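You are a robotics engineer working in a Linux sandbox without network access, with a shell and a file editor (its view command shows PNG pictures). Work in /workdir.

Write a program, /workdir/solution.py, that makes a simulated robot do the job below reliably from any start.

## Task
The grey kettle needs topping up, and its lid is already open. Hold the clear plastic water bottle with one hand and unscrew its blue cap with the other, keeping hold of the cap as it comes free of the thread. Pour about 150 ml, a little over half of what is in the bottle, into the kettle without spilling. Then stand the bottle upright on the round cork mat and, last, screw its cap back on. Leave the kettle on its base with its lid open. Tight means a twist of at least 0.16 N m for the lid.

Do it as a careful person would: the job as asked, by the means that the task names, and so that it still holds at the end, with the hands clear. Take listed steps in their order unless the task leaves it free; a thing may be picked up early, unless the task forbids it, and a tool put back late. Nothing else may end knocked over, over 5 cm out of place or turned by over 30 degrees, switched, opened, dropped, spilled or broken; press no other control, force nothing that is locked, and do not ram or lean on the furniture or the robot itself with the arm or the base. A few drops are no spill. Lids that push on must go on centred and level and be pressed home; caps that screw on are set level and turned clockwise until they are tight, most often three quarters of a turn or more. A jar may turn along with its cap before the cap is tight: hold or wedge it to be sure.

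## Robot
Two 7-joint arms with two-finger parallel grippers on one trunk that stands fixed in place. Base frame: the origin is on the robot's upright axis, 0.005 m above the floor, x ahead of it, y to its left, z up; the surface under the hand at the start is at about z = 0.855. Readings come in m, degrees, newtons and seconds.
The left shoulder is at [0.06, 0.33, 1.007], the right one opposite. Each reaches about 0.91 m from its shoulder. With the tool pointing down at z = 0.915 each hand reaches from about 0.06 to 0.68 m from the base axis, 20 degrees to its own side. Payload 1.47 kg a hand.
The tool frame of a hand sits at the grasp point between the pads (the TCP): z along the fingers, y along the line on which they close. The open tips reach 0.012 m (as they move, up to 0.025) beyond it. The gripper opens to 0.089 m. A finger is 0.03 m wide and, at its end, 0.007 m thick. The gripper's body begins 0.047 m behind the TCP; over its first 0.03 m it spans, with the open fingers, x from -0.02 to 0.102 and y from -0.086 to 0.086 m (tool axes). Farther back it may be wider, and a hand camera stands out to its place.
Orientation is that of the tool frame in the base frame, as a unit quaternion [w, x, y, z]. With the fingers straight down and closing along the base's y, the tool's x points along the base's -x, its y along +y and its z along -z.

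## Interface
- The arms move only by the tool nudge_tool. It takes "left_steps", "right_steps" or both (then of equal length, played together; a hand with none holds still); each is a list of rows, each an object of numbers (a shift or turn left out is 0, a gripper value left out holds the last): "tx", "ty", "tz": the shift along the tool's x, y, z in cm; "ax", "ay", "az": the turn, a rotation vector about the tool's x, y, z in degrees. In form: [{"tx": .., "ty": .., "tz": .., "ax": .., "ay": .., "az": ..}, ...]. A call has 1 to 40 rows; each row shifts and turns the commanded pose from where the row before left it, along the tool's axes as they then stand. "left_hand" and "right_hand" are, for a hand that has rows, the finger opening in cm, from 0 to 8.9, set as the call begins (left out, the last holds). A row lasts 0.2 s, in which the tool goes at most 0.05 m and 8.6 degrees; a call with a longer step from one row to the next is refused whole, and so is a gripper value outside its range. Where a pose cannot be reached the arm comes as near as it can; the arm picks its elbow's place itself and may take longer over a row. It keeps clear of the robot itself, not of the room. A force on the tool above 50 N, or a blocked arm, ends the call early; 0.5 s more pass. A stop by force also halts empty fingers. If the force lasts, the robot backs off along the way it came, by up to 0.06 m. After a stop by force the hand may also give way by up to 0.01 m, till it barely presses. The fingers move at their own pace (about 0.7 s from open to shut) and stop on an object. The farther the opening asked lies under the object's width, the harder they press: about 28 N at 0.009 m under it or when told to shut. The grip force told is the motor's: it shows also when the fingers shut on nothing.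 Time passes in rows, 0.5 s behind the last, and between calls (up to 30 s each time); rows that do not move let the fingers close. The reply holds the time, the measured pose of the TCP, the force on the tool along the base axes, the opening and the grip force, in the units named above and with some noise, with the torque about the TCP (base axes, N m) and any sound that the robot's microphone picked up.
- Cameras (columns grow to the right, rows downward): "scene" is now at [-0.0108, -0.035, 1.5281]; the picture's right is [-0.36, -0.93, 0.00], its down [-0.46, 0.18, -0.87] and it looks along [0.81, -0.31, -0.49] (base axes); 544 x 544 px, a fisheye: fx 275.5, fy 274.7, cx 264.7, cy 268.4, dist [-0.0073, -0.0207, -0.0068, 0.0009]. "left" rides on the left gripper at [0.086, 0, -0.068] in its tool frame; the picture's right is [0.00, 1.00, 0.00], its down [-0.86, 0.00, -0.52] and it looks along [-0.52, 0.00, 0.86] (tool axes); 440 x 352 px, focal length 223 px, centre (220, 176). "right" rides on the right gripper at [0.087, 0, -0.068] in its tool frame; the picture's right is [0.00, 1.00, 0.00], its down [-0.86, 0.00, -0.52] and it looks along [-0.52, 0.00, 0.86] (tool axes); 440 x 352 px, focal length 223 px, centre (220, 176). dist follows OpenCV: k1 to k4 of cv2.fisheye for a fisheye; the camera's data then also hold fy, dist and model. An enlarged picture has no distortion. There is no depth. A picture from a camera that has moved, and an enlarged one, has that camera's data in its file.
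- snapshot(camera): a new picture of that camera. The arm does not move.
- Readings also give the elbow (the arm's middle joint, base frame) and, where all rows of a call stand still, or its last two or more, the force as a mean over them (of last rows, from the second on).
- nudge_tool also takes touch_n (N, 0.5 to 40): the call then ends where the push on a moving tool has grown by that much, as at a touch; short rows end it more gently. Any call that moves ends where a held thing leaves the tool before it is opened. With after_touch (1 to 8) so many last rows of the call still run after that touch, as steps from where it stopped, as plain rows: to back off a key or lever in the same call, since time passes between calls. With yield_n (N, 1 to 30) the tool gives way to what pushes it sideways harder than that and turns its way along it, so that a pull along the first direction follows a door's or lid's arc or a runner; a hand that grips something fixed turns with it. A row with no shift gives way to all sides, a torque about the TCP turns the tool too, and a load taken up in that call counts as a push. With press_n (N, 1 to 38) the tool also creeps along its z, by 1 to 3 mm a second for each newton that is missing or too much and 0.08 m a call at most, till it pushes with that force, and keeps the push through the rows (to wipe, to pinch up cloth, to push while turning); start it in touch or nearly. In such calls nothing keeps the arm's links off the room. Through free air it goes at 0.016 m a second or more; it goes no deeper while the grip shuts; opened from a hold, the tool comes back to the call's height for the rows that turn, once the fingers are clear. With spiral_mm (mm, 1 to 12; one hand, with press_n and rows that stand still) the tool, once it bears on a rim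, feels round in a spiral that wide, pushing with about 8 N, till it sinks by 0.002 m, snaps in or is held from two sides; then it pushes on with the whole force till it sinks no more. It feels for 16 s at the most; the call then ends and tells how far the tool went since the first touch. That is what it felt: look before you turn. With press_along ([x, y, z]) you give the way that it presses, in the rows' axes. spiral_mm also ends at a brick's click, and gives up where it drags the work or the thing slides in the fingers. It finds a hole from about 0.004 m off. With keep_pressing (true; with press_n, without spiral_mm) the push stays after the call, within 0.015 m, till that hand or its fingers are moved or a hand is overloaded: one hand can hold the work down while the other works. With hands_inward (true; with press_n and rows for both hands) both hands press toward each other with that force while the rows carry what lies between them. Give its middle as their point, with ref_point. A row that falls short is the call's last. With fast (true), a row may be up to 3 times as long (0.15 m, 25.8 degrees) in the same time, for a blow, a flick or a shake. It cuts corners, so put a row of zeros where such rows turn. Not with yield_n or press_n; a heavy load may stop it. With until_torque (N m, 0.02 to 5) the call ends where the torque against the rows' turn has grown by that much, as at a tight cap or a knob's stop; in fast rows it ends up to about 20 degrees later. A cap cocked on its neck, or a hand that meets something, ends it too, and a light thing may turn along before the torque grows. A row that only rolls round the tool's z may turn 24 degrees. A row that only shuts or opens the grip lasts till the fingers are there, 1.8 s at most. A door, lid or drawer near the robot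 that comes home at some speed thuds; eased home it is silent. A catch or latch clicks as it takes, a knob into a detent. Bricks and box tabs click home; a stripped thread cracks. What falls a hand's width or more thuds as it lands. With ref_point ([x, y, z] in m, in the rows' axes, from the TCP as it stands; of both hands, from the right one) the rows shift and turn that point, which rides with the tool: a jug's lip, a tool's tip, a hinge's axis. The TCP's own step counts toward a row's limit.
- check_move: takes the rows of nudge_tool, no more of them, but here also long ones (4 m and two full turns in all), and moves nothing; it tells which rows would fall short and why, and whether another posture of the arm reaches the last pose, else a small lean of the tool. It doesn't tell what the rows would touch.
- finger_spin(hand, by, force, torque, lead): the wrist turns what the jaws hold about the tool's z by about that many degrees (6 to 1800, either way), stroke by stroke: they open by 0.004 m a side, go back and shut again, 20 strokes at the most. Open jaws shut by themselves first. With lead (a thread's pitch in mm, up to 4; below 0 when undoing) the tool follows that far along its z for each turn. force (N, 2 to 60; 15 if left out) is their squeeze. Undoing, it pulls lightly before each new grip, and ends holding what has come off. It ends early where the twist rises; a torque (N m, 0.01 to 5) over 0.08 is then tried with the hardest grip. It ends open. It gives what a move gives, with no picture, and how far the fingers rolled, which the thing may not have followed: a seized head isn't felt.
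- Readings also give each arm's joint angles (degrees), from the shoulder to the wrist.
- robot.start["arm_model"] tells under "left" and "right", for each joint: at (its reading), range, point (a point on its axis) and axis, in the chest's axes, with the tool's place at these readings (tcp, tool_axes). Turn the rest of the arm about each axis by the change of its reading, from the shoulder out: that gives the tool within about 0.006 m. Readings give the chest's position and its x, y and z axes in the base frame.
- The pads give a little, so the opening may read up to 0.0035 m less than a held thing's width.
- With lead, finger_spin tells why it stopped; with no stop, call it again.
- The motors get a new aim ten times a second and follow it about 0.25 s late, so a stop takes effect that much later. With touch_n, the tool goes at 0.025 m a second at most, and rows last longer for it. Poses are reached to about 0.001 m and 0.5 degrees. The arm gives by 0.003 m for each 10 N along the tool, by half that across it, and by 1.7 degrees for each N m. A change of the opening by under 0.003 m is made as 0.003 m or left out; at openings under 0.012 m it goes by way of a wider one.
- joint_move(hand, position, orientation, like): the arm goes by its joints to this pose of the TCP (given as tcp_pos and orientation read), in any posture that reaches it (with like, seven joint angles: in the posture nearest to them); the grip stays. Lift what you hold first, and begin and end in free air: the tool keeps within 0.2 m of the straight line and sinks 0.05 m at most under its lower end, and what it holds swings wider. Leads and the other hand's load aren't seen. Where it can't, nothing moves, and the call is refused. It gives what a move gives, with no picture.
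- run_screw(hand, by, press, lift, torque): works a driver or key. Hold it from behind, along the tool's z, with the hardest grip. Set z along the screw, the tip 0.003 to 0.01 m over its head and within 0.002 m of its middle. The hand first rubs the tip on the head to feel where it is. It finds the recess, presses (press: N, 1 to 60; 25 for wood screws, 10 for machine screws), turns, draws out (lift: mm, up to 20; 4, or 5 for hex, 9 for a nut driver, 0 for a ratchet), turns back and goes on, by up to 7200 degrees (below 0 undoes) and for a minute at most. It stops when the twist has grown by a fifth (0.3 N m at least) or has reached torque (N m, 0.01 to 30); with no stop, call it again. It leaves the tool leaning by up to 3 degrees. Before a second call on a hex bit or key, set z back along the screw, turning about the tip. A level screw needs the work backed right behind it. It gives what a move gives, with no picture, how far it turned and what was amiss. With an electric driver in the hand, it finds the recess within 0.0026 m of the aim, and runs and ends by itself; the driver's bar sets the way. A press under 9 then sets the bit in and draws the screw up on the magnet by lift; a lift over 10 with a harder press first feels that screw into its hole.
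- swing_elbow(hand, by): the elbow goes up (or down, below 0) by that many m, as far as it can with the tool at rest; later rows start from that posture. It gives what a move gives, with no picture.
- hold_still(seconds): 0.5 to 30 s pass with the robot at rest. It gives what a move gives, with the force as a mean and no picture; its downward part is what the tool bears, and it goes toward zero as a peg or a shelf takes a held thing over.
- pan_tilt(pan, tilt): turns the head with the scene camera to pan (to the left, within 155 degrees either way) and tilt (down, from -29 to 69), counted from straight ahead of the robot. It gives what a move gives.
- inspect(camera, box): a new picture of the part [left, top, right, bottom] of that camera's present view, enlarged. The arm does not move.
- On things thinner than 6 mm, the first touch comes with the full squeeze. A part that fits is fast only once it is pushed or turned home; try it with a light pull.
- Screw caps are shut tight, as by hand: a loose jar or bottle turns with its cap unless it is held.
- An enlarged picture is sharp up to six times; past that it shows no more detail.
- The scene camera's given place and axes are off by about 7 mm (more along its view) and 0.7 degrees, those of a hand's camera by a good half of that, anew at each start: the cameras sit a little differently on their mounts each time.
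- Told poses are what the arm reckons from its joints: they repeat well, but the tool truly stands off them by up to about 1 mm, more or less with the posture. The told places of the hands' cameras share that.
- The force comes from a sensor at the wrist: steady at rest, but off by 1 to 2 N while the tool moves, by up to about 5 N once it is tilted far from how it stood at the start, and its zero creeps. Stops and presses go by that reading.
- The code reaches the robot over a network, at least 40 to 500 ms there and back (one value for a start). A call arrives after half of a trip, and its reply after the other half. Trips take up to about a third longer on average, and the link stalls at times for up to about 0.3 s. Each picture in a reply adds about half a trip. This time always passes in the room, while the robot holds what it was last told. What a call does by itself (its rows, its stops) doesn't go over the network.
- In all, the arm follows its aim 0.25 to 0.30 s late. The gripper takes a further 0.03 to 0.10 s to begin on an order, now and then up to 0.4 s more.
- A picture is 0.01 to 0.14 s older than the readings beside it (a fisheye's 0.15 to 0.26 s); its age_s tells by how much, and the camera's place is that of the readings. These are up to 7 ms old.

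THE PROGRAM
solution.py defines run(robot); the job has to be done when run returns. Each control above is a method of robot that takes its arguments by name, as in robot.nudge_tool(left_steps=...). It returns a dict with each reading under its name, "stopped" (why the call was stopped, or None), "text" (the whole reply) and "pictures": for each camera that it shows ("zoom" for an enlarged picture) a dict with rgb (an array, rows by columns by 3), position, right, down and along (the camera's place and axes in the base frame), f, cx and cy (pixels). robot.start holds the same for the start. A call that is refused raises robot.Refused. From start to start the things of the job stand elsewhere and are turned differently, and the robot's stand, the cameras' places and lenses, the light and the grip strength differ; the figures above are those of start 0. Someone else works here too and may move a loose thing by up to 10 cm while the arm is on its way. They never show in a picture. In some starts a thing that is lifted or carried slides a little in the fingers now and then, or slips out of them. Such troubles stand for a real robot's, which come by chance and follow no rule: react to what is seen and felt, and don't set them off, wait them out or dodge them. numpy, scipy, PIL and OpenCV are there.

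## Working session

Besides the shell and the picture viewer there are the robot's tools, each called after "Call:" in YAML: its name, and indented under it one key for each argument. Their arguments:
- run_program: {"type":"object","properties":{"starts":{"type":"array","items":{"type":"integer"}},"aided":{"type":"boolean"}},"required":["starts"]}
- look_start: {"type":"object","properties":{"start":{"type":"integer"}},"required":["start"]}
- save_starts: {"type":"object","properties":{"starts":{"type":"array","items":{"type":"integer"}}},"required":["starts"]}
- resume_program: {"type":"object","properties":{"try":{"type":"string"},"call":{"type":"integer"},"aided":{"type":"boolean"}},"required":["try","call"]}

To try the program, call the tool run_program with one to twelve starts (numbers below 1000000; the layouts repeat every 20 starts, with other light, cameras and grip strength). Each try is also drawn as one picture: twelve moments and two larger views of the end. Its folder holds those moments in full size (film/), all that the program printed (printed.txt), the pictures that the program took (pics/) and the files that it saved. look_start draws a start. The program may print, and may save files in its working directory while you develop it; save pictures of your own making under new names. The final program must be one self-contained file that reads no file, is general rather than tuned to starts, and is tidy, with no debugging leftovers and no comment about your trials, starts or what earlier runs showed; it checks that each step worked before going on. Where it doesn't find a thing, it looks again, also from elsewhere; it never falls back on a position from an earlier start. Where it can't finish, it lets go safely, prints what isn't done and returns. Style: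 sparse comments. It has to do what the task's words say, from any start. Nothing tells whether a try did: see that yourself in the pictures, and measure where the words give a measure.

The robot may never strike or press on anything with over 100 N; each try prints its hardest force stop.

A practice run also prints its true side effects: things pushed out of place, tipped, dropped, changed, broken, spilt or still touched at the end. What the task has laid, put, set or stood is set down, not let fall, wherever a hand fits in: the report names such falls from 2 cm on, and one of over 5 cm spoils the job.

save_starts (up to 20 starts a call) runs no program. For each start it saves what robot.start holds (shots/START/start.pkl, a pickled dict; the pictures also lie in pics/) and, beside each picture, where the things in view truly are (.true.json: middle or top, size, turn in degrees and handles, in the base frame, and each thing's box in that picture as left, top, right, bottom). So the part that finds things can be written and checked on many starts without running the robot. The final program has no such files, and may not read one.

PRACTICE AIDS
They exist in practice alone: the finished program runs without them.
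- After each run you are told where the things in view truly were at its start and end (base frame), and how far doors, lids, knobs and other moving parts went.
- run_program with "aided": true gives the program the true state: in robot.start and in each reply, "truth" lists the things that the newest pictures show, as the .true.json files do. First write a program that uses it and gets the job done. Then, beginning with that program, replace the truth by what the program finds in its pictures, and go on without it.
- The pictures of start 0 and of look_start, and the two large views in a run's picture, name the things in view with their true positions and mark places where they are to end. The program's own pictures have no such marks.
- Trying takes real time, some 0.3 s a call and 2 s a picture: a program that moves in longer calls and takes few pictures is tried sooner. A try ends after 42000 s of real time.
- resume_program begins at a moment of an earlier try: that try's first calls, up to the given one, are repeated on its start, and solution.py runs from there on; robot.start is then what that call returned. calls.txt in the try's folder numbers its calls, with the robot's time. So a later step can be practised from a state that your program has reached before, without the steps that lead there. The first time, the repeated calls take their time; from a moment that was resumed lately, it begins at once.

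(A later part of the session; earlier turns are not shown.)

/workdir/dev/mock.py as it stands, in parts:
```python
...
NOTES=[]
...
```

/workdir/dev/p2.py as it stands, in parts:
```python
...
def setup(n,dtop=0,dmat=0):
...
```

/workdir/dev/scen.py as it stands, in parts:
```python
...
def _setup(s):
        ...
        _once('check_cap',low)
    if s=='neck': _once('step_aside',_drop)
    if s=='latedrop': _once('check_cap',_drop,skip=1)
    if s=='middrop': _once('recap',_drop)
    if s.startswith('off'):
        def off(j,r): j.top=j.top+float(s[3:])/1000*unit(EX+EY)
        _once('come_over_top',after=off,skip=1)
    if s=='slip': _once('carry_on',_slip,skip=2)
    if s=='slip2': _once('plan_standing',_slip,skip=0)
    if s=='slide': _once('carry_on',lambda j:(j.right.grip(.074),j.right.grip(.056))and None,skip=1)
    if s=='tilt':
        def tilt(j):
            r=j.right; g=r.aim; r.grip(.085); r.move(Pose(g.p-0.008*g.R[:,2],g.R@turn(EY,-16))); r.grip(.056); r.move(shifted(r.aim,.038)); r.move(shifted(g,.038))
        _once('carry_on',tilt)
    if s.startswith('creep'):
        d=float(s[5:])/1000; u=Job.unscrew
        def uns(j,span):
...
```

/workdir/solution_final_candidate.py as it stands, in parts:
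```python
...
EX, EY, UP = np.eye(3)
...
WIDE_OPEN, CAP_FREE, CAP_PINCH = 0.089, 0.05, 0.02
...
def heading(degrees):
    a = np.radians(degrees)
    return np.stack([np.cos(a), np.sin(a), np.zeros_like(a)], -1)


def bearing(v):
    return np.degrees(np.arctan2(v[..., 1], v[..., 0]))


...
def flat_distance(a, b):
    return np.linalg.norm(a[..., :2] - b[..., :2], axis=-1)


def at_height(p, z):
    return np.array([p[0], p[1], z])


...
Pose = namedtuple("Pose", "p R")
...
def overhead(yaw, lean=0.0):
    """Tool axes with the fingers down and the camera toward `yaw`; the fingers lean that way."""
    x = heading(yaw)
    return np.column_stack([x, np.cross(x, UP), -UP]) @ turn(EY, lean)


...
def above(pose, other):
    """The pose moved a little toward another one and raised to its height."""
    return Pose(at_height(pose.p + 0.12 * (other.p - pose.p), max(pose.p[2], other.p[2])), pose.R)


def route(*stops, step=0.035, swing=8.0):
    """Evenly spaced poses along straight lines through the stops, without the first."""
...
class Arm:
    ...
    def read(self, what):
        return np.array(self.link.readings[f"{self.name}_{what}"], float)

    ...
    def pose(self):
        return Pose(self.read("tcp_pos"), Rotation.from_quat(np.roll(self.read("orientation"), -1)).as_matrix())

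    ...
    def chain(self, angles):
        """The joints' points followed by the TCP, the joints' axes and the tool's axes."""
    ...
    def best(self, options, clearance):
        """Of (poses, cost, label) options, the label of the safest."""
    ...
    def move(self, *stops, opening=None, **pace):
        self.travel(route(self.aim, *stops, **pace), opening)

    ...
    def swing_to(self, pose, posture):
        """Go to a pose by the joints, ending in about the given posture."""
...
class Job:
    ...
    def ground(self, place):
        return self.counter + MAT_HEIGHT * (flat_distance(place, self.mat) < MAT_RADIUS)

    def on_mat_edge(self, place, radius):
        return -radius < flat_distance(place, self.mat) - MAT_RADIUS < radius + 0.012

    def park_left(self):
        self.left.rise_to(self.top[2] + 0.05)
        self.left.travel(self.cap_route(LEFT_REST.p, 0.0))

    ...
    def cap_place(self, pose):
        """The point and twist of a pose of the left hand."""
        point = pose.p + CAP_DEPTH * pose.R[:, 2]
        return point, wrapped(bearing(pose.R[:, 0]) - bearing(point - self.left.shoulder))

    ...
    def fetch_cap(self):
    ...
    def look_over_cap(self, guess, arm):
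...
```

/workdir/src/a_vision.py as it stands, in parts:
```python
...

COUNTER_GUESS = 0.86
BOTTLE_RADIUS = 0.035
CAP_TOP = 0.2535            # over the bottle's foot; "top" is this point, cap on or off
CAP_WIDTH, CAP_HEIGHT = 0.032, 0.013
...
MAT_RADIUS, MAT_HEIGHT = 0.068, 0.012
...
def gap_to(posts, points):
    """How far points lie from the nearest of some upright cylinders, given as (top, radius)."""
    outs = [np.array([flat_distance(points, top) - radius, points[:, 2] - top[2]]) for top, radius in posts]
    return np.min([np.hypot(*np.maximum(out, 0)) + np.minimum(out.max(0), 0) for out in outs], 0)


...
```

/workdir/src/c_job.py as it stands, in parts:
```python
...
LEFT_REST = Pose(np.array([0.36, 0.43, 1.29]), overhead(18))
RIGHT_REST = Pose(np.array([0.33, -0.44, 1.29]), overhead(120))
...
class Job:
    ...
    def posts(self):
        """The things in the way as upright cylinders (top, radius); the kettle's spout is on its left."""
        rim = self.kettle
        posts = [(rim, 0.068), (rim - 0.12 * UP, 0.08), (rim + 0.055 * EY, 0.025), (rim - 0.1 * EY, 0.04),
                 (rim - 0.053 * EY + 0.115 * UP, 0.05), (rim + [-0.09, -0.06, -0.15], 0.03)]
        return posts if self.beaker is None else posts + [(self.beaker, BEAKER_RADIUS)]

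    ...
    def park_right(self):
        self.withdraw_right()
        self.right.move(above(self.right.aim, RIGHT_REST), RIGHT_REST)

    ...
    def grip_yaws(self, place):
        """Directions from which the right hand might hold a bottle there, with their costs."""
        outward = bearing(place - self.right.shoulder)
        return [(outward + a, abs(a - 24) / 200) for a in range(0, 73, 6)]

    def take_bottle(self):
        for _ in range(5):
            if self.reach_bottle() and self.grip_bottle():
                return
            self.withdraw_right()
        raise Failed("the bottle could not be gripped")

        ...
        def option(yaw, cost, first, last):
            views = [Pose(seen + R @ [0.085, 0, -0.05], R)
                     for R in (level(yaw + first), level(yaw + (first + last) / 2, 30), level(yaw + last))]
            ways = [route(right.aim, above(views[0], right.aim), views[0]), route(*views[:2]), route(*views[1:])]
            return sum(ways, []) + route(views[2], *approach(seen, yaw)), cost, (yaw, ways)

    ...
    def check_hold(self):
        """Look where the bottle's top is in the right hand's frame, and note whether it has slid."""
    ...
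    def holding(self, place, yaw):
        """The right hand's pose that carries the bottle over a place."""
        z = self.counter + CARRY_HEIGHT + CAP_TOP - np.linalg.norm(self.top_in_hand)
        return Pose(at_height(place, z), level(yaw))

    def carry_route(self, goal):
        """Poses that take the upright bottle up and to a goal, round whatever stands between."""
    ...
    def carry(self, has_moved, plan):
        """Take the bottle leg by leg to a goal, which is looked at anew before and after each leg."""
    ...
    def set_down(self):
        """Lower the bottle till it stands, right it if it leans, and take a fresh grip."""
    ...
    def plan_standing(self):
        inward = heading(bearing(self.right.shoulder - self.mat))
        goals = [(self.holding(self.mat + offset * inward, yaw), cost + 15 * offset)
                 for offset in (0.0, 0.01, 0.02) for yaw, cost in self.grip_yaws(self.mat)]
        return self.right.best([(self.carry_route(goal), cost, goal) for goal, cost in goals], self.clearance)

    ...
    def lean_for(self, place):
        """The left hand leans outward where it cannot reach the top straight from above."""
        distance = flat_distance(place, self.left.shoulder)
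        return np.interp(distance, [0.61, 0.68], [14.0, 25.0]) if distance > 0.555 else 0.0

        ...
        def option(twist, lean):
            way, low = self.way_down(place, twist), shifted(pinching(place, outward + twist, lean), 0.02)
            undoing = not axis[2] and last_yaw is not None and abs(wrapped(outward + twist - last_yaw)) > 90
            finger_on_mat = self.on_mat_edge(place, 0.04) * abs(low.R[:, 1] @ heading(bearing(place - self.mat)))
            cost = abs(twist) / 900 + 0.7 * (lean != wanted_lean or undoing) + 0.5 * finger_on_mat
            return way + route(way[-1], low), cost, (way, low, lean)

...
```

View /tmp/v.png

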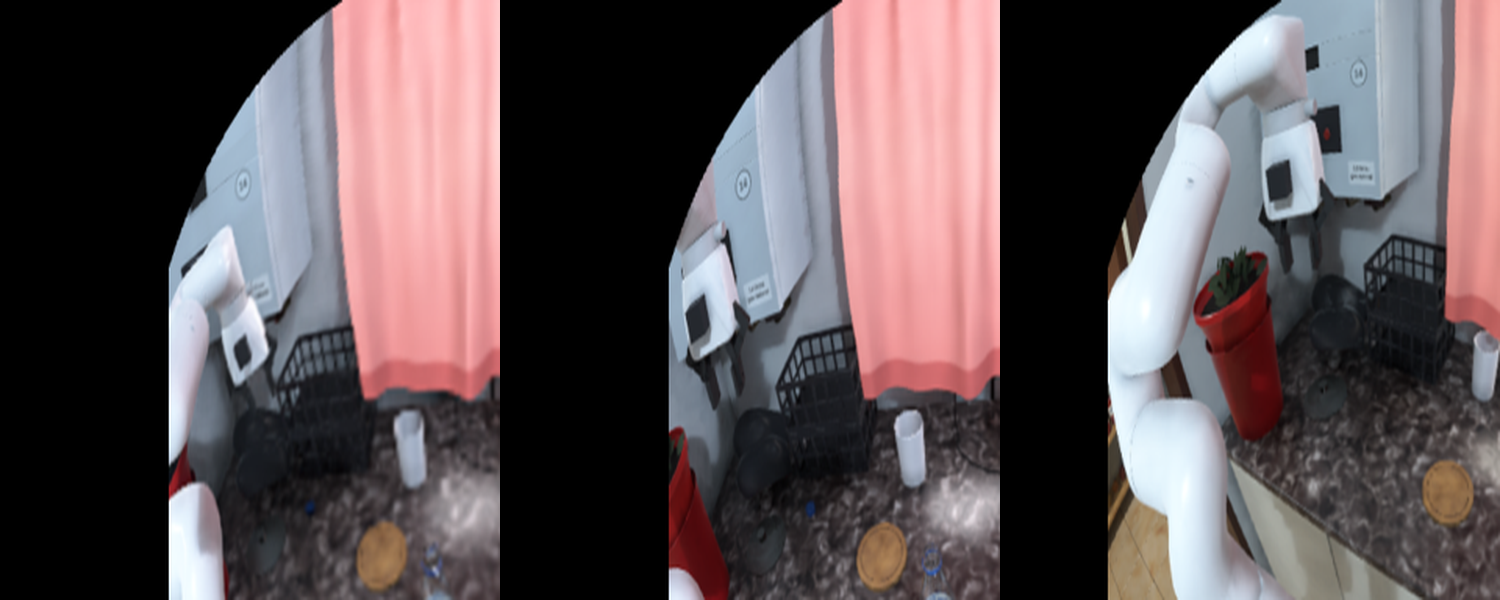

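```bash
cd /workdir && cat dev/p4.py; echo ------; cat dev/p5.py; echo -----; sed -n 1,60p dev/p2.py; grep -h "\* lay\|\* pick" runs/02[2-7]*/log.txt | cut -c1-110 | head -70
```

```text
exec(open('/workdir/dev/p2.py').read().split("if __name__")[0])
for n in range(20):
    if n==9: continue
    f,j=setup(n); res='ok'
    try:
        for s in (j.take_bottle,j.uncap,j.pour,j.stand_on_mat): s()
        j.park_left(); j.park_right(); q=j.right.read('joint angles').round()
        j.take_bottle()
    except Failed as e: res=str(e)
    print(n,j.top[:2],q,res,'%.2f'%j.right.record,margin(f,j,'right'))
------
exec(open('/workdir/dev/p2.py').read().split("if __name__")[0])
rng=np.random.default_rng(int(sys.argv[1]))
for n in range(20):
    if n==9: continue
    for k in range(2):
        while True:
            d=rng.uniform(.04,.1)*heading(rng.uniform(0,360)); z0,top,ket,mat=layout(n); t,m=top+d*(k==0),mat+d*(k==1)
            if flat_distance(t,m)>.115 and flat_distance(t,ket)>.14 and t[0]>.27 and m[0]>.3: break
        trial(n,d*(k==0),d*(k==1))
-----
exec(open('/workdir/dev/mock.py').read())
def setup(n,dtop=0,dmat=0):
    f,j=make(n); NOTES.clear(); j.top=j.top+dtop; j.mat=j.mat+dmat
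    j.find_bottle=lambda:j.top; j.glance_at_top=lambda g:g; j.close_up=lambda *a,**k:None
    def sight(arm,poses,guess,radius,fit):
        for p in poses: arm.travel(p)
        return guess
    j.sight=sight
    for a in(j.left,j.right): a.holds=lambda w:True
    def lfeel(up,force,step=0):
        l=j.left
        if l.aim.p[2]<1.0: l.move(Pose(at_height(l.aim.p,j.counter+.027),l.aim.R))
        elif up<-.02: l.move(shifted(l.aim,-.03+.013*np.cos(np.radians(j.lean))+.016*np.tan(np.radians(j.lean))))
        elif up<0: l.move(shifted(l.aim,up))
        return up<0
    j.left.feel=lfeel
    def rfeel(up,force,step=0): j.right.move(Pose(at_height(j.right.aim.p,j.counter+.112),j.right.aim.R)); return True
    j.right.feel=rfeel
    j.dose=lambda:j.tip(97.,3.); j.check_hold=lambda:TOP_IN_HAND; j.cap_edge=lambda:0; j.head_camera=f.start['pictures']['scene']; globals().update(wears_cap=lambda *a:j.capped)
    fol=j.left.follow; tot=[0]
    def follow(poses,opening=None,**o):
        a=j.cap_place(j.left.aim)[1]; r=fol(poses,opening,**o)
        if 'until_torque' in o:
            tot[0]+=a-j.cap_place(j.left.aim)[1]
            if tot[0]>270: return 'torque'
        return r
    j.left.follow=follow
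    j.left.swing_to(LEFT_REST, [-10, -20, 0, 85, 0, 115, 0]); j.right.swing_to(RIGHT_REST, [-20, -20, 0, 85, 0, 115, -140])
    return f,j
def margin(f,j,h):
    Q=np.array(f.qs[h]); lim=getattr(j,h).limits; M=np.minimum(Q-lim[0],lim[1]-Q); return '%s %.0f(j%d)'%(h[0].upper(),M.min(),M.min(0).argmin()+1)
def trial(n,dtop=0,dmat=0):
    t=time.time(); f,j=setup(n,dtop,dmat); T=j.top; res='ok'; rec=0
    try:
        for s in (j.take_bottle,j.uncap,j.pour,j.stand_on_mat,j.recap): s()
    except Failed as e: res='FAIL %s %s'%(s.__name__,e)
    out=[]
    for a in NOTES:
        if a[0]=='plan grip': out.append('grip %.0f/%.2f'%a[1:])
        if a[0]=='pour': out.append('pour %.0f/%.2f'%a[2:])
        if a[0]=='span': out.append('span %.0f L%.0f'%a[1:])
    print(n,T[:2],j.mat[:2],*out,'mat %.2f'%getattr(j.right,'record',-9),margin(f,j,'left'),margin(f,j,'right'),res,'%.1fs'%(time.time()-t))
if __name__=='__main__':
    for n in range(20):
        if n!=9: trial(n)
  * pick [0.4195 0.2952 0.8573] [-0. -0. -1.] lean 55.0 twist 60.2818 0.9333
  * lay [0.42   0.13   0.9173] yaw 20.9211 lean -35.0 0.9533
  * pick [0.401  0.1218 0.8573] [0.9397 0.342  0.    ] lean 55.0 twist 51.6611 0.9429
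  * lay [0.42   0.13   0.9173] yaw 20.9211 lean -35.0 0.9902
  * pick [0.4095 0.13   0.8573] [0. 0. 1.] lean 14.0 twist 0.0 1.0
  * pick [0.4594 0.2995 0.8661] [0. 0. 1.] lean 0.0 twist 0.0 1.0
  * pick [0.46   0.2946 0.8661] [0. 0. 1.] lean 0.0 twist 0.0 1.0
  * pick [0.4603 0.2965 0.8661] [0. 0. 1.] lean 0.0 twist 0.0 1.0
  * pick [0.4602 0.2959 0.8661] [0. 0. 1.] lean 0.0 twist 0.0 1.0
  * pick [0.4603 0.2961 0.8661] [0. 0. 1.] lean 0.0 twist 0.0 1.0
  * pick [0.4604 0.2977 0.8661] [0. 0. 1.] lean 0.0 twist 0.0 1.0
  * pick [0.4607 0.2994 0.8661] [0. 0. 1.] lean 0.0 twist 0.0 1.0
  * pick [0.4605 0.299  0.8661] [0. 0. 1.] lean 0.0 twist 0.0 1.0
  * lay [0.42   0.43   0.9231] yaw -74.4948 lean 0.0 0.982
  * pick [0.419  0.4292 0.8631] [0. 0. 1.] lean 0.0 twist 0.0 1.0
  * lay [0.42  0.43  0.913] yaw -74.4907 lean 14.0 0.9812
  * lay [0.42   0.43   0.9194] yaw -74.4652 lean 0.0 0.9616
  * pick [0.5876 0.3859 0.8671] [-0. -0. -1.] lean 55.0 twist 0.0 1.0
  * lay [0.42   0.13   0.9271] yaw 20.9346 lean -35.0 -0.2947
  * lay [0.42   0.43   0.9208] yaw -74.4866 lean 25.0 0.9806
  * lay [0.42   0.43   0.9208] yaw -74.4422 lean 0.0 0.982
  * pick [0.4831 0.5637 0.8661] [-0. -0. -1.] lean 55.0 twist -45.0 0.95
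  * lay [0.5    0.43   0.9481] yaw -77.2233 lean -35.0 0.9596
  * pick [0.488  0.4457 0.8661] [-0.1736  0.9848  0.    ] lean 55.0 twist -95.0975 0.8943
  * lay [0.5    0.43   0.9481] yaw -77.2233 lean -35.0 0.9941
  * pick [0.4903 0.4342 0.8661] [0. 0. 1.] lean 0.0 twist -15.0 0.9833
  * lay [0.42   0.43   0.9476] yaw -74.5095 lean 0.0 0.982
  * pick [0.4197 0.4301 0.8656] [0. 0. 1.] lean 0.0 twist -15.0 0.9833
  * lay [0.42   0.33   0.9382] yaw -90.0318 lean 0.0 0.9448
  * pick [0.4191 0.33   0.8562] [0. 0. 1.] lean 55.0 twist -75.0 0.9167
  * lay [0.42   0.33   0.9382] yaw -90.0318 lean -35.0 0.9997
  * pick [0.4192 0.3511 0.8562] [0. 1. 0.] lean 55.0 twist -93.3316 0.8963
  * lay [0.42   0.33   0.9382] yaw -90.0318 lean -35.0 0.9937
  * pick [0.4199 0.3404 0.8562] [-0. -1. -0.] lean 55.0 twist -91.6213 0.8982
  * lay [0.42   0.33   0.9382] yaw -90.0318 lean -35.0 0.9969
  * pick [0.4284 0.3497 0.8562] [0. 1. 0.] lean 55.0 twist -93.0291 0.8966
  * lay [0.42   0.33   0.9382] yaw -90.0318 lean -35.0 0.9936
  * pick [0.4242 0.3327 0.8562] [0. 0. 1.] lean 0.0 twist -15.0 0.9833
  * lay [0.42   0.33   0.9368] yaw 89.9682 lean 0.0 0.965
  * pick [0.4257 0.3281 0.8548] [0. 0. 1.] lean 0.0 twist -105.0 0.8833
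  * lay [0.42   0.33   0.9368] yaw 89.9682 lean 0.0 0.965
  * lay [0.4994 0.4328 0.9349] yaw -77.2357 lean 14.0 0.9572
  * pick [0.5032 0.4241 0.8533] [0. 0. 1.] lean 14.0 twist -75.0 0.9167
  * lay [0.4994 0.4328 0.9364] yaw -77.2357 lean 14.0 0.9572
  * pick [0.4995 0.4351 0.8547] [0. 0. 1.] lean 14.0 twist -75.0 0.9167
  * lay [0.4994 0.4328 0.9351] yaw -77.2357 lean 14.0 0.9572
  * pick [0.5003 0.4335 0.8534] [0. 0. 1.] lean 14.0 twist -75.0 0.9167
  * lay [0.4994 0.4328 0.9361] yaw -77.2357 lean 14.0 0.9572
  * pick [0.5001 0.4316 0.8545] [0. 0. 1.] lean 14.0 twist -75.0 0.9167
  * lay [0.4186 0.1275 0.9361] yaw 60.9157 lean 14.0 0.8835
  * lay [0.42   0.43   0.9413] yaw -74.4652 lean 0.0 0.9616
  * pick [0.4197 0.4287 0.8593] [0. 0. 1.] lean 55.0 twist -75.0 0.9167
  * lay [0.42   0.43   0.9413] yaw -74.4652 lean -35.0 0.9996
  * pick [0.4165 0.4518 0.8593] [-0.1736  0.9848  0.    ] lean 55.0 twist 81.1323 0.9099
  * lay [0.42   0.43   0.9413] yaw -74.4652 lean -35.0 0.9934
  * pick [0.4162 0.4414 0.8593] [0. 0. 1.] lean 0.0 twist -15.0 0.9833
  * lay [0.5    0.43   0.9395] yaw -77.1862 lean 0.0 0.958
  * pick [0.4994 0.4297 0.8575] [0. 0. 1.] lean 0.0 twist -15.0 0.9833
  * pick [0.3547 0.4289 0.8675] [ 0.866 -0.5   -0.   ] lean 55.0 twist 131.4982 0.0446
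  * lay [0.42   0.23   0.9495] yaw -105.5454 lean -35.0 0.9372
  * pick [0.4187 0.2802 0.8675] [-0. -1. -0.] lean 55.0 twist -82.0651 0.9088
  * lay [0.42   0.23   0.9495] yaw -105.5454 lean -35.0 0.9849
  * pick [0.4154 0.2514 0.8675] [0.342  0.9397 0.    ] lean 55.0 twist -97.5111 0.8917
  * lay [0.42   0.23   0.9495] yaw -105.5454 lean -35.0 0.9934
  * pick [0.4274 0.2465 0.8675] [0. 0. 1.] lean 0.0 twist -15.0 0.9833
  * lay [0.42   0.43   0.9376] yaw -74.4759 lean 0.0 0.982
  * pick [0.4189 0.4268 0.8556] [0. 0. 1.] lean 0.0 twist -15.0 0.9833
  * pick [0.4594 0.3002 0.8601] [0. 0. 1.] lean 0.0 twist -15.0 0.9833
  * lay [0.42   0.43   0.9421] yaw -74.4652 lean 0.0 0.982
  * pick [0.4196 0.4277 0.8601] [0. 0. 1.] lean 0.0 twist -15.0 0.9833
```

```bash
cd /workdir && ls dev; cat dev/p3.py; cat dev/mock.py | head -70; grep -n "room_beside_bottle" -A2 src/c_job.py | head -20; grep -n "reach = " -B3 -A8 src/c_job.py
```

```text
brief.py
caprel.py
dosesim.py
drop1.py
e1.py
e2.py
e3.py
e4.py
e5.py
errs.py
fitcap.py
flow.py
flow2.py
harness.py
level.py
lib0.py
maskview.py
mock.py
p1.py
p2.py
p3.py
p4.py
p5.py
picsof.py
scen.py
showlevel.py
stream.py
th.py
tk.py
tv.py
weigh.py
exec(open('/workdir/dev/p2.py').read().split("if __name__")[0])
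_best=Arm.best
def best(self,options,clearance):
    poses,label=_best(self,options,clearance)
    ms=list(self.margins(poses,clearance)); k=int(np.argmin(ms)); q=self.read('joint angles')
    for p in poses[:k+1]: q=self.solve(p,q)[0]
    pose=poses[k]; points=self.chain(q)[0]
    centres = np.vstack([np.linspace(points[3], points[5], 6), np.linspace(points[6], pose.p, 4)[:2],points[6] - 0.097 * pose.R[:, 2], pose.p + HAND_BALLS @ pose.R.T])
    c=clearance(centres)-np.r_[np.full(9, 0.05), np.full(len(HAND_BALLS), 0.025)]
    print('    at %d/%d'%(k,len(ms)),'m %.2f'%ms[k],q.round(),'clear %.3f ball %d'%(c.min(),c.argmin()),'elbow',points[3])
    return poses,label
Arm.best=best
for n in map(int,sys.argv[1:]): trial(n)
import pickle,glob,json,sys,time
src=''.join(open(f).read() for f in sorted(glob.glob('/workdir/src/*.py')))
exec(src)
np.set_printoptions(precision=2,suppress=True,linewidth=200)
NOTES=[]
def note(*a): NOTES.append(a)
STOP=None; DRY=True
def layout(n):
    T={}
    for f in glob.glob(f'/workdir/shots/{n}/**/*.true.json',recursive=True):
        d=json.load(open(f)); d=d if isinstance(d,list) else d.get('things',d)
        for t in d: T[t['name']]=t
    z0=T['large water bottle']['foot_top_z'][0]
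    return z0,at_height(T['large water bottle']['centre'],z0+CAP_TOP),at_height(T['kettle']['centre'],z0+KETTLE_HEIGHT)+.031*EY,at_height(T['cork trivet']['centre'],z0+.012)
class Fake:
    class Refused(Exception): pass
    def __init__(s,n): s.start=pickle.load(open(f'/workdir/shots/{n}/start.pkl','rb')); s.qs={'left':[],'right':[]}
    def put(s,h,pose,q):
        s.qs[h].append(q)
        return {h+'_tcp_pos':pose.p,h+'_orientation':np.roll(Rotation.from_matrix(pose.R).as_quat(),1),h+'_joint angles':q,'stopped':None}
    def joint_move(s,hand,position,orientation,like): return s.put(hand,Pose(np.array(position),Rotation.from_quat(np.roll(orientation,-1)).as_matrix()),np.array(like))
    def nudge_tool(s,**kw):
        h='left' if 'left_steps' in kw else 'right'; arm=getattr(s.job,h); p,R=arm.pose; q=arm.read('joint angles')
        for r in kw[h+'_steps']:
            t=np.array([r['tx'],r['ty'],r['tz']])/100; a=np.array([r['ax'],r['ay'],r['az']])
            assert np.linalg.norm(t)<=.05 and (np.linalg.norm(a)<=8.6 or (np.abs(a[:2]).max()<1e-4 and abs(a[2])<=24)),r
            p=p+R@t; R=R@Rotation.from_rotvec(a,degrees=True).as_matrix(); q=arm.solve(Pose(p,R),q)[0]; s.qs[h].append(q)
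        return s.put(h,Pose(p,R),q)
def make(n):
    f=Fake(n); j=f.job=Job(f); j.counter,j.top,j.kettle,j.mat=layout(n)
    j.find_kettle=lambda:j.kettle; j.find_mat=lambda:j.mat; j.glance_at_kettle=lambda g:g
    return f,j

from PIL import Image
def load(p):
    d=json.load(open(p.replace('.png','.json'))); d={k:(np.array(v) if isinstance(v,list) and k!='dist' else v) for k,v in d.items()}; d['rgb']=np.array(Image.open(p).convert('RGB')); return d
160:    def room_beside_bottle(self, points):
161-        return gap_to(self.posts() + [(self.top, 0.03), (self.top - 0.06 * UP, BOTTLE_RADIUS + 0.012)], points)
162-
--
654:                                   self.room_beside_bottle)
655-        note("pick", place, axis, "lean", lean, "twist", self.cap_place(way[-1])[1], left.record)  #DEV
656-        left.travel(way + route(way[-1], low))
--
678:                                       if flat_distance(spot, self.mat) > MAT_RADIUS + 0.08], self.room_beside_bottle)
679-        note("lay", way[-1].p, "yaw", yaw, "lean", lean, left.record)  #DEV
680-        left.travel(way + route(way[-1], leaning))
620-        if rough is None:
621-            return None
622-        rough = at_height(rough, self.ground(rough))
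623:        reach = np.clip(flat_distance(rough, left.shoulder), 0.3, 0.52) * heading(bearing(rough - left.shoulder))
624-        hover = at_height(left.shoulder + reach, self.top[2] + 0.05)
625-        views = (self.cap_route(hover, twist) for twist in (70.0, -70.0, 0.0))
626-        place = self.sight(left, views, rough + 0.02 * UP, 0.06, lambda pic: fit_cap(pic, rough)[0])
627-        axis = None if place is None else fit_cap(self.close_up(place, 0.045, left), rough)[1]
628-        if axis is None:
629-            self.park_left()
630-            return None
631-        return at_height(place, rough[2]), axis
```

```bash
cd /workdir && cat > dev/p6.py <<'E'
exec(open('/workdir/dev/p2.py').read().split("if __name__")[0])
import collections
rng=np.random.default_rng(int(sys.argv[1])); tally=collections.Counter()
for n in list(range(20)):
  if n==9: continue
  for rep in range(int(sys.argv[2])):
    f,j=setup(n); late=rng.random()<.3
    for s in (j.take_bottle,j.uncap)+((j.pour,j.stand_on_mat) if late else ()): s()
    while True:
        c=(j.top if rng.random()<.4 else np.array([.46,.3,0]))+rng.normal(0,.12,3)
        if .27<c[0]<.7 and -.3<c[1]<.62 and flat_distance(c,j.top)>.053 and flat_distance(c,j.kettle)>.1 and not j.on_mat_edge(c,.012): break
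    S=dict(p=at_height(c,j.ground(c)),ax=[UP,-UP,-UP,heading(rng.uniform(0,180))][rng.integers(4)],held=False); ax0=S['ax']
    j.left.holds=lambda w:S['held']
    def find_cap():
        j.park_left(); globals().update(fit_cap=lambda pic,g:(S['p'],S['ax']))
        return j.look_over_cap(S['p'],None)
    j.find_cap=find_cap
    g0=j.left.grip
    def grip(o):
        if o==CAP_PINCH: S['held']=True; S['in']=S['ax']@j.left.pose.R
        elif S['held']:
            S['held']=False; a=j.left.pose.R@S['in']; S['ax']=np.sign(a[2])*UP if abs(a[2])>.5 else heading(bearing(a)); S['p']=at_height(j.cap_place(j.left.pose)[0],j.counter)
        g0(o)
    j.left.grip=grip; f.qs['left'].clear(); NOTES.clear(); res='ok'
    try: j.fetch_cap()
    except Failed as e: res=str(e)
    P=np.array([j.left.chain(q)[0] for q in f.qs['left']]); W=P[:,4:].reshape(-1,3)
    pot=np.hypot(W[:,0]-.43,W[:,1]-.76)[W[:,2]<1.25].min(initial=9)-.085-.06
    picks=[a for a in NOTES if a[0] in('pick','lay')]
    tally[res]+=1; tally['pot']+=pot<0
    if res!='ok' or pot<0 or min(a[-1] for a in picks)<0: print(n,late,c[:2],'top',j.top[:2],ax0,res,'pot %.2f'%pot,[(a[0],round(a[-1],2)) for a in picks])
print(tally)
E
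nproc; for s in 1 2 3 4; do (OMP_NUM_THREADS=1 timeout 550 python3 dev/p6.py $s 1 > /tmp/p6_$s.txt 2>&1 &) ; done; sleep 240; cat /tmp/p6_*.txt | sed 's/np.float64//g' | cut -c1-220
```

```text
2
2 False [0.61 0.06] top [0.54 0.06] [-0. -0. -1.] the left arm has no safe way pot 0.26 []
4 False [ 0.29 -0.08] top [ 0.42 -0.03] [-0. -0. -1.] the left arm has no safe way pot 0.26 [('pick', (0.41))]
5 False [0.48 0.31] top [0.5  0.04] [0. 0. 1.] the right arm has no safe way pot 0.23 [('pick', (0.93))]
7 False [0.36 0.39] top [0.34 0.01] [0.97 0.25 0.  ] ok pot 0.01 [('pick', (-0.19)), ('lay', (0.96)), ('pick', (0.9)), ('lay', (1.0)), ('pick', (0.95)), ('lay', (1.0)), ('pick', (0.9)), ('lay', (1.0)), ('pick', (0.98))]
8 False [0.46 0.15] top [0.41 0.04] [1.   0.02 0.  ] ok pot 0.13 [('pick', (-0.08)), ('lay', (0.4)), ('pick', (0.98))]
12 False [0.64 0.01] top [0.56 0.09] [0. 0. 1.] the left arm has no safe way pot 0.20 []
17 False [ 0.32 -0.1 ] top [ 0.38 -0.06] [0. 0. 1.] the left arm has no safe way pot 0.15 []
19 False [ 0.31 -0.05] top [ 0.34 -0.1 ] [-0. -0. -1.] the left arm has no safe way pot 0.26 []
Counter({'ok': 13, 'the left arm has no safe way': 5, 'the right arm has no safe way': 1, 'pot': np.int64(0)})
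5 False [0.41 0.33] top [0.5  0.04] [-0. -0. -1.] the right arm has no safe way pot 0.11 [('pick', (0.92)), ('lay', (1.0)), ('pick', (0.9)), ('lay', (1.0)), ('pick', (0.98))]
6 False [0.49 0.27] top [0.58 0.3 ] [-0. -0. -1.] the left arm has no safe way pot 0.22 []
7 False [0.33 0.09] top [0.34 0.01] [0. 0. 1.] the left arm has no safe way pot 0.24 []
10 False [ 0.38 -0.13] top [ 0.41 -0.04] [-0. -0. -1.] the left arm has no safe way pot 0.26 []
11 True [0.32 0.3 ] top [0.43 0.28] [-0. -0. -1.] the left arm has no safe way pot 0.25 []
12 True [0.31 0.32] top [0.41 0.35] [-0. -0. -1.] the left arm has no safe way pot 0.20 []
13 True [0.36 0.11] top [0.47 0.18] [-0. -0. -1.] the left arm has no safe way pot 0.26 [('pick', (-0.04))]
17 True [0.41 0.55] top [0.43 0.42] [-0.96  0.29  0.  ] the left arm has no safe way pot 0.06 [('pick', (0.26))]
Counter({'ok': 11, 'the left arm has no safe way': 7, 'the right arm has no safe way': 1, 'pot': np.int64(0)})
0 True [0.57 0.28] top [0.41 0.2 ] [-1.    0.08  0.  ] ok pot 0.11 [('pick', (-0.09)), ('lay', (0.95)), ('pick', (0.94)), ('lay', (1.0)), ('pick', (0.98))]
2 False [0.42 0.02] top [0.54 0.06] [-0. -0. -1.] the left arm has no safe way pot 0.26 [('pick', (0.2))]
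5 False [0.44 0.19] top [0.5  0.04] [-0.92  0.39  0.  ] the right arm has no safe way pot 0.11 [('pick', (0.3)), ('lay', (0.96)), ('pick', (0.9)), ('lay', (1.0)), ('pick', (0.98))]
6 True [0.49 0.  ] top [0.4  0.09] [0. 0. 1.] the left arm has no safe way pot 0.22 []
8 False [0.34 0.04] top [0.41 0.04] [-0.79  0.61  0.  ] the left arm has no safe way pot 0.13 []
10 False [ 0.46 -0.17] top [ 0.41 -0.04] [0. 0. 1.] ok pot 0.26 [('pick', (-0.08))]
14 False [ 0.34 -0.09] top [ 0.44 -0.11] [0. 0. 1.] ok pot 0.26 [('pick', (-0.19))]
19 False [ 0.27 -0.24] top [ 0.34 -0.1 ] [-0. -0. -1.] the left arm has no safe way pot 0.26 [('pick', (0.71))]
Counter({'ok': 14, 'the left arm has no safe way': 4, 'the right arm has no safe way': 1, 'pot': np.int64(0)})
5 False [0.44 0.39] top [0.5  0.04] [-0. -0. -1.] the right arm has no safe way pot 0.04 [('pick', (0.92)), ('lay', (0.99)), ('pick', (0.9)), ('lay', (1.0)), ('pick', (0.98))]
10 False [ 0.64 -0.08] top [ 0.41 -0.04] [0. 0. 1.] the left arm has no safe way pot 0.26 []
19 False [ 0.41 -0.24] top [ 0.34 -0.1 ] [0. 0. 1.] the left arm has no safe way pot 0.26 []
Counter({'ok': 16, 'the left arm has no safe way': 2, 'the right arm has no safe way': 1, 'pot': np.int64(0)})
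```

```bash
cd /workdir && cp -r src src_bak_027 && grep -n "def survey" -A8 src/c_job.py; grep -n "def park_right" -A4 src/c_job.py; grep -n "def plan_standing" -A16 src/c_job.py; grep -n "def screw_on" -A8 src/c_job.py;  grep -n "def fetch_cap" -A22 src/c_job.py; grep -n "def lay_cap" -A22 src/c_job.py; grep -n "LEFT_REST =" -A12 src/c_job.py; grep -n "on_counter" -A1 src/*.py
```

```text
127:    def survey(self):
128-        self.left.swing_to(LEFT_REST, [-10, -20, 0, 85, 0, 115, 0])
129-        self.right.swing_to(RIGHT_REST, [-20, -20, 0, 85, 0, 115, -140])
130-        self.kettle, self.mat = self.find_kettle(), self.find_mat()
131-        self.beaker = find_beaker(self.head, self.counter + BEAKER_HEIGHT)
132-
133-    def sight(self, arm, ways, guess, radius, fit):
134-        """Locate a thing with the hand turned in several ways, which cancels its camera's offset."""
135-        places, rows = [], []
179:    def park_right(self):
180-        self.withdraw_right()
181-        self.right.move(above(self.right.aim, RIGHT_REST), RIGHT_REST)
182-
183-    # Taking the bottle
323:    def plan_standing(self):
324-        inward = heading(bearing(self.right.shoulder - self.mat))
325-        goals = [(self.holding(self.mat + offset * inward, yaw), cost + 15 * offset)
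326-                 for offset in (0.0, 0.01, 0.02) for yaw, cost in self.grip_yaws(self.mat)]
327-        return self.right.best([(self.carry_route(goal), cost, goal) for goal, cost in goals], self.clearance)
328-
329-    def stand_on_mat(self):
330-        self.check_hold()
331-        self.carry(self.mat_moved, self.plan_standing)
332-        self.set_down()
333-
334-    # Pouring
335-
336-    def pouring_pose(self, yaw, tilt):
337-        R = level(yaw, tilt)
338-        upright = CARRY_HEIGHT + CAP_TOP - KETTLE_HEIGHT
339-        top = (self.kettle + np.interp(tilt, [0, 60], [0.175, 0.014]) * heading(yaw + 90)
532:    def screw_on(self):
533-        left = self.left
534-        if self.lean_for(self.top) > self.lean + 5:
535-            self.lean = self.lean_for(self.top)
536-            raise Slipped("the cap needs another grip to reach the bottle")
537-        span = self.come_over_top(1, holding=True)
538-        self.seat_cap(span)
539-        for stroke in range(int(450 / span)):
540-            if stroke or not left.holds(CAP_WIDTH):
592:    def fetch_cap(self):
593-        left = self.left
594-        self.park_left()
595-        if not left.holds(CAP_WIDTH) and wears_cap(self.close_up(self.top, 0.05), self.top):
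596-            return self.unscrew(self.come_over_top(-1, holding=False))
597-        if self.right.holds(2 * BOTTLE_RADIUS):
598-            self.park_right()
599-        yaw, lean = None, self.lean
600-        for _ in range(8):
601-            if left.holds(CAP_WIDTH):
602-                yaw = self.lay_cap(lean - 90.0 if lean == TURNING_LEAN else lean)
603-            place, axis = self.find_cap()
604-            ready = axis[2] > 0 and not self.on_mat_edge(place, 0.02)
605-            lean = self.pick_cap(place, axis, yaw, self.lean if axis[2] > 0 else TURNING_LEAN)
606-            if ready and lean == self.lean and left.holds(CAP_WIDTH):
607-                self.park_left()
608-                return self.take_bottle()
609-        raise Failed("the cap could not be picked up")
610-
611-    def find_cap(self):
612-        """Where the loose cap lies, and its axis."""
613-        self.left.grip(CAP_FREE)
614-        self.park_left()
667:    def lay_cap(self, lean):
668-        """Put the cap down with that lean of the hand, where there is room to turn it; returns the hand's yaw."""
669-        left = self.left
670-
671-        def option(spot, twist):
672-            way, yaw = self.way_down(spot, twist), bearing(spot - left.shoulder) + twist
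673-            leaning = [Pose(way[-1].p, overhead(yaw, angle)) for angle in (lean, TURNING_LEAN)]
674-            return way + route(way[-1], *leaning), 0.3 * flat_distance(spot, left.aim.p), (way, leaning[0], yaw)
675-
676-        spots = [np.array([x, y, self.counter]) for x in (0.42, 0.5) for y in np.arange(0.03, 0.44, 0.1)]
677-        way, leaning, yaw = left.best([option(spot, twist) for spot in spots for twist in (-90, -50, 50, 90)
678-                                       if flat_distance(spot, self.mat) > MAT_RADIUS + 0.08], self.room_beside_bottle)
679-        note("lay", way[-1].p, "yaw", yaw, "lean", lean, left.record)  #DEV
680-        left.travel(way + route(way[-1], leaning))
681-        if not left.feel(-0.07, 2.5, step=0.0015):
682-            raise Failed("the counter was not felt under the cap")
683-        left.move(shifted(left.aim, 0.001))
684-        left.grip(CAP_WIDTH + 0.002)
685-        left.grip(CAP_FREE)
686-        left.move(leaning, way[-1], step=0.02)
687-        return yaw
688-
689-    # Giving up
46:LEFT_REST = Pose(np.array([0.36, 0.43, 1.29]), overhead(18))
47-RIGHT_REST = Pose(np.array([0.33, -0.44, 1.29]), overhead(120))
48-HEAD_VIEWS = [(0, 45), (25, 50), (-25, 50), (0, 30)]
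49-TOP_IN_HAND = (CAP_TOP - GRIP_HEIGHT) * EX
50-SHUT_FINGERS = lathe([(0.009, -0.03), (0.009, 0.01)])
51-HELD_CAP = lathe([(0.018, CAP_DEPTH - 0.003), (0.02, CAP_DEPTH + CAP_HEIGHT + 0.003)])
52-AROUND_HELD_CAP = lathe([(0.028, 0.0), (0.028, 0.035)])
53-AROUND_BOTTLE = lathe([(0.026, 0.0), (0.045, -0.11), (0.045, -0.19)])
54-SEATED_RISE = 0.006         # a cap higher than this over its tight seat rests on the lip
55-TURNING_LEAN = 55.0         # from which the left hand can give a loose cap a quarter turn
56-
57-
58-class Job:
src/a_vision.py:122:def on_counter(p):
src/a_vision.py-123-    return 0.18 < p[0] < 0.85 and -0.5 < p[1] < 0.62
--
src/a_vision.py:260:        if on_counter(place):
src/a_vision.py-261-            found.append((wrong_width + (over_label and label.sum() < 8), place))
```

```bash
cd /workdir && python3 - <<'E'
import re
p='src/c_job.py'; s=open(p).read()
def rep(a,b):
    global s
    assert s.count(a)==1,a
    s=s.replace(a,b)
rep('''RIGHT_REST = Pose(np.array([0.33, -0.44, 1.29]), overhead(120))
''','''RIGHT_REST = Pose(np.array([0.33, -0.44, 1.29]), overhead(120))
LEFT_POSTURE, RIGHT_POSTURE = [-10, -20, 0, 85, 0, 115, 0], [-20, -20, 0, 85, 0, 115, -140]
''')
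rep('''        self.left.swing_to(LEFT_REST, [-10, -20, 0, 85, 0, 115, 0])
        self.right.swing_to(RIGHT_REST, [-20, -20, 0, 85, 0, 115, -140])
''','''        self.left.swing_to(LEFT_REST, LEFT_POSTURE)
        self.right.swing_to(RIGHT_REST, RIGHT_POSTURE)
''')
rep('''        self.right.move(above(self.right.aim, RIGHT_REST), RIGHT_REST)
''','''        self.right.move(above(self.right.aim, RIGHT_REST), RIGHT_REST)
        self.right.swing_to(RIGHT_REST, RIGHT_POSTURE)
''')
rep('''        return gap_to(self.posts() + [(self.top, 0.03), (self.top - 0.06 * UP, BOTTLE_RADIUS + 0.012)], points)
''','''        bottle = [(self.top, 0.03), (self.top - 0.06 * UP, BOTTLE_RADIUS + 0.012)]
        return np.minimum(LEFT_LIMIT - points[:, 1], gap_to(self.posts() + bottle, points))

    def free_spots(self, xs, ys):
        spots = np.array([[x, y, self.counter] for x in xs for y in ys])
        return spots[gap_to(self.posts() + [(self.mat, MAT_RADIUS)], spots) > 0.08]
''')
rep('''    def plan_standing(self):
        inward = heading(bearing(self.right.shoulder - self.mat))
        goals = [(self.holding(self.mat + offset * inward, yaw), cost + 15 * offset)
                 for offset in (0.0, 0.01, 0.02) for yaw, cost in self.grip_yaws(self.mat)]
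        return self.right.best([(self.carry_route(goal), cost, goal) for goal, cost in goals], self.clearance)

    def stand_on_mat(self):
        self.check_hold()
        self.carry(self.mat_moved, self.plan_standing)
        self.set_down()
''','''    def plan_standing(self, places):
        """Of (place, cost) options, the safest pose with the bottle over one of them."""
        goals = [(self.holding(place, yaw), cost + extra)
                 for place, cost in places for yaw, extra in self.grip_yaws(place)]
        return self.right.best([(self.carry_route(goal), cost, goal) for goal, cost in goals], self.clearance)

    def plan_for_mat(self):
        inward = heading(bearing(self.right.shoulder - self.mat))
        return self.plan_standing([(self.mat + offset * inward, 15 * offset) for offset in (0.0, 0.01, 0.02)])

    def stand_on_mat(self):
        self.check_hold()
        self.carry(self.mat_moved, self.plan_for_mat)
        self.set_down()

    def make_room(self, place):
        """Stand the bottle well away from a place."""
        spots = [(spot, 4 * max(0.0, 0.3 - flat_distance(spot, place)) + flat_distance(spot, self.top) / 2)
                 for spot in self.free_spots((0.34, 0.42, 0.5), np.arange(-0.12, 0.37, 0.08))]
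        self.park_left()
        self.take_bottle()
        self.carry(lambda _: False, lambda: self.plan_standing(spots))
        self.set_down()
        self.park_right()
''')
rep('''        left = self.left
        if self.lean_for(self.top) > self.lean + 5:
''','''        left = self.left
        if flat_distance(self.top, self.mat) > MAT_RADIUS:
            self.stand_on_mat()
        if self.lean_for(self.top) > self.lean + 5:
''')
rep('''            place, axis = self.find_cap()
            ready''','''            place, axis = self.find_cap()
            if yaw is None and flat_distance(place, self.top) < 0.16:
                self.make_room(place)
                continue
            ready''')
rep('''        spots = [np.array([x, y, self.counter]) for x in (0.42, 0.5) for y in np.arange(0.03, 0.44, 0.1)]
        way, leaning, yaw = left.best([option(spot, twist) for spot in spots for twist in (-90, -50, 50, 90)
                                       if flat_distance(spot, self.mat) > MAT_RADIUS + 0.08], self.room_beside_bottle)
''','''        spots = self.free_spots((0.42, 0.5), np.arange(0.03, 0.44, 0.1))
        way, leaning, yaw = left.best([option(spot, twist) for spot in spots for twist in (-90, -50, 50, 90)],
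                                      self.room_beside_bottle)
''')
rep('''        reach = np.clip(flat_distance(rough, left.shoulder), 0.3, 0.52) * heading(bearing(rough - left.shoulder))
        hover = at_height(left.shoulder + reach, self.top[2] + 0.05)
''','''        outward = bearing(rough - left.shoulder)
        farthest = 0.44 if outward > 0 else 0.52        # a water heater hangs on the left
        reach = np.clip(flat_distance(rough, left.shoulder), 0.3, farthest)
        hover = at_height(left.shoulder + reach * heading(outward), self.top[2] + 0.05)
''')
open(p,'w').write(s)
p='src/a_vision.py'; s=open(p).read()
rep('''COUNTER_GUESS = 0.86
''','''COUNTER_GUESS = 0.86
LEFT_LIMIT = 0.67           # of the free part of the counter
''')
rep("-0.5 < p[1] < 0.62","-0.5 < p[1] < LEFT_LIMIT - 0.05")
open(p,'w').write(s)
E
sed -i "s/'plan_standing',_slip/'plan_for_mat',_slip/" dev/scen.py
sed -i 's/j.right.move(Pose(at_height(j.right.aim.p,j.counter+.112)/j.right.move(Pose(at_height(j.right.aim.p,j.ground(j.right.aim.p)+.1)/' dev/p2.py
for s in 1 2 3 4; do OMP_NUM_THREADS=1 timeout 550 python3 dev/p6.py $s 1 > /tmp/p6_$s.txt 2>&1 & done; wait; cat /tmp/p6_*.txt | sed 's/np.float64//g' | cut -c1-220
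```

```text
7 False [0.36 0.39] top [0.34 0.01] [0.97 0.25 0.  ] ok pot 0.10 [('pick', (-0.19)), ('lay', (0.96)), ('pick', (0.94)), ('lay', (1.0)), ('pick', (0.95)), ('lay', (1.0)), ('pick', (0.94)), ('lay', (1.0)), ('pick', (0.98))
19 False [ 0.31 -0.05] top [0.5  0.36] [-0. -0. -1.] the left arm has no safe way pot 0.26 [('pick', (0.95)), ('lay', (0.96)), ('pick', (0.2)), ('lay', (1.0)), ('pick', (0.76)), ('lay', (-0.12))]
Counter({'ok': 18, 'the left arm has no safe way': 1, 'pot': np.int64(0)})
12 True [0.31 0.32] top [0.42 0.04] [-0. -0. -1.] the left arm has no safe way pot 0.12 [('pick', (0.46))]
17 True [0.41 0.55] top [0.42 0.2 ] [-0.96  0.29  0.  ] the left arm has no safe way pot 0.07 [('pick', (0.25))]
Counter({'ok': 17, 'the left arm has no safe way': 2, 'pot': np.int64(0)})
0 True [0.57 0.28] top [0.41 0.2 ] [-1.    0.08  0.  ] ok pot 0.11 [('pick', (-0.09)), ('lay', (0.95)), ('pick', (0.94)), ('lay', (1.0)), ('pick', (0.98))]
19 False [ 0.27 -0.24] top [0.42 0.04] [-0. -0. -1.] the left arm has no safe way pot 0.26 [('pick', (0.95))]
Counter({'ok': 18, 'the left arm has no safe way': 1, 'pot': np.int64(0)})
10 False [ 0.64 -0.08] top [ 0.41 -0.04] [0. 0. 1.] the left arm has no safe way pot 0.26 []
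19 False [ 0.41 -0.24] top [0.34 0.04] [0. 0. 1.] the left arm has no safe way pot 0.26 []
Counter({'ok': 17, 'the left arm has no safe way': 2, 'pot': np.int64(0)})
```

```bash
cd /workdir && python3 - <<'E'
p='src/c_job.py'; s=open(p).read()
def rep(a,b):
    global s
    assert s.count(a)==1,a
    s=s.replace(a,b)
rep("self.free_spots((0.42, 0.5), np.arange(0.03, 0.44, 0.1))","self.free_spots(np.arange(-0.07, 0.44, 0.1))")
rep("self.free_spots((0.34, 0.42, 0.5), np.arange(-0.12, 0.37, 0.08))","self.free_spots(np.arange(-0.12, 0.37, 0.08))")
rep('''    def free_spots(self, xs, ys):
        spots = np.array([[x, y, self.counter] for x in xs for y in ys])
''','''    def free_spots(self, ys):
        spots = np.array([[x, y, self.counter] for x in (0.34, 0.42, 0.5) for y in ys])
''')
rep('''            return way + route(way[-1], *leaning), 0.3 * flat_distance(spot, left.aim.p), (way, leaning[0], yaw)
''','''            near_edge = spot[0] < 0.4
            cost = 0.3 * flat_distance(spot, left.aim.p) + 0.4 * near_edge
            return way + route(way[-1], *leaning), cost, (way, leaning[0], yaw)
''')
open(p,'w').write(s)
E
for s in 1 2 3 4 5 6; do OMP_NUM_THREADS=1 timeout 570 python3 dev/p6.py $s 1 > /tmp/p6_$s.txt 2>&1 & done; wait; cat /tmp/p6_*.txt | sed 's/np.float64//g' | cut -c1-220
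```

```text
7 False [0.36 0.39] top [0.34 0.01] [0.97 0.25 0.  ] ok pot 0.10 [('pick', (-0.19)), ('lay', (0.96)), ('pick', (0.94)), ('lay', (1.0)), ('pick', (0.95)), ('lay', (1.0)), ('pick', (0.94)), ('lay', (1.0)), ('pick', (0.98))
19 False [ 0.31 -0.05] top [0.5  0.36] [-0. -0. -1.] the left arm has no safe way pot 0.26 [('pick', (0.95)), ('lay', (0.97)), ('pick', (0.2)), ('lay', (1.0)), ('pick', (0.95)), ('lay', (1.0))]
Counter({'ok': 18, 'the left arm has no safe way': 1, 'pot': np.int64(0)})
12 True [0.31 0.32] top [0.42 0.04] [-0. -0. -1.] the left arm has no safe way pot 0.12 [('pick', (0.46))]
17 True [0.41 0.55] top [0.42 0.2 ] [-0.96  0.29  0.  ] the left arm has no safe way pot 0.07 [('pick', (0.25))]
Counter({'ok': 17, 'the left arm has no safe way': 2, 'pot': np.int64(0)})
0 True [0.57 0.28] top [0.41 0.2 ] [-1.    0.08  0.  ] ok pot 0.11 [('pick', (-0.09)), ('lay', (0.95)), ('pick', (0.94)), ('lay', (1.0)), ('pick', (0.98))]
19 False [ 0.27 -0.24] top [0.42 0.04] [-0. -0. -1.] the left arm has no safe way pot 0.26 [('pick', (0.95)), ('lay', (-0.1))]
Counter({'ok': 18, 'the left arm has no safe way': 1, 'pot': np.int64(0)})
10 False [ 0.64 -0.08] top [ 0.41 -0.04] [0. 0. 1.] the left arm has no safe way pot 0.26 []
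19 False [ 0.41 -0.24] top [0.34 0.04] [0. 0. 1.] the left arm has no safe way pot 0.26 []
Counter({'ok': 17, 'the left arm has no safe way': 2, 'pot': np.int64(0)})
6 False [0.53 0.59] top [0.58 0.3 ] [-0. -0. -1.] the left arm has no safe way pot 0.07 []
18 False [ 0.51 -0.11] top [ 0.34 -0.11] [-0.11  0.99  0.  ] ok pot 0.10 [('pick', (-0.07)), ('lay', (0.75)), ('pick', (0.94)), ('lay', (1.0)), ('pick', (0.95)), ('lay', (1.0)), ('pick', (0.9)), ('lay', (1.0)), ('pick', 
Counter({'ok': 18, 'the left arm has no safe way': 1, 'pot': np.int64(0)})
5 False [ 0.51 -0.06] top [0.34 0.2 ] [-0.86  0.52  0.  ] the left arm has no safe way pot 0.26 []
11 False [ 0.63 -0.09] top [0.42 0.12] [0. 0. 1.] the left arm has no safe way pot 0.25 []
Counter({'ok': 17, 'the left arm has no safe way': 2, 'pot': np.int64(0)})
```

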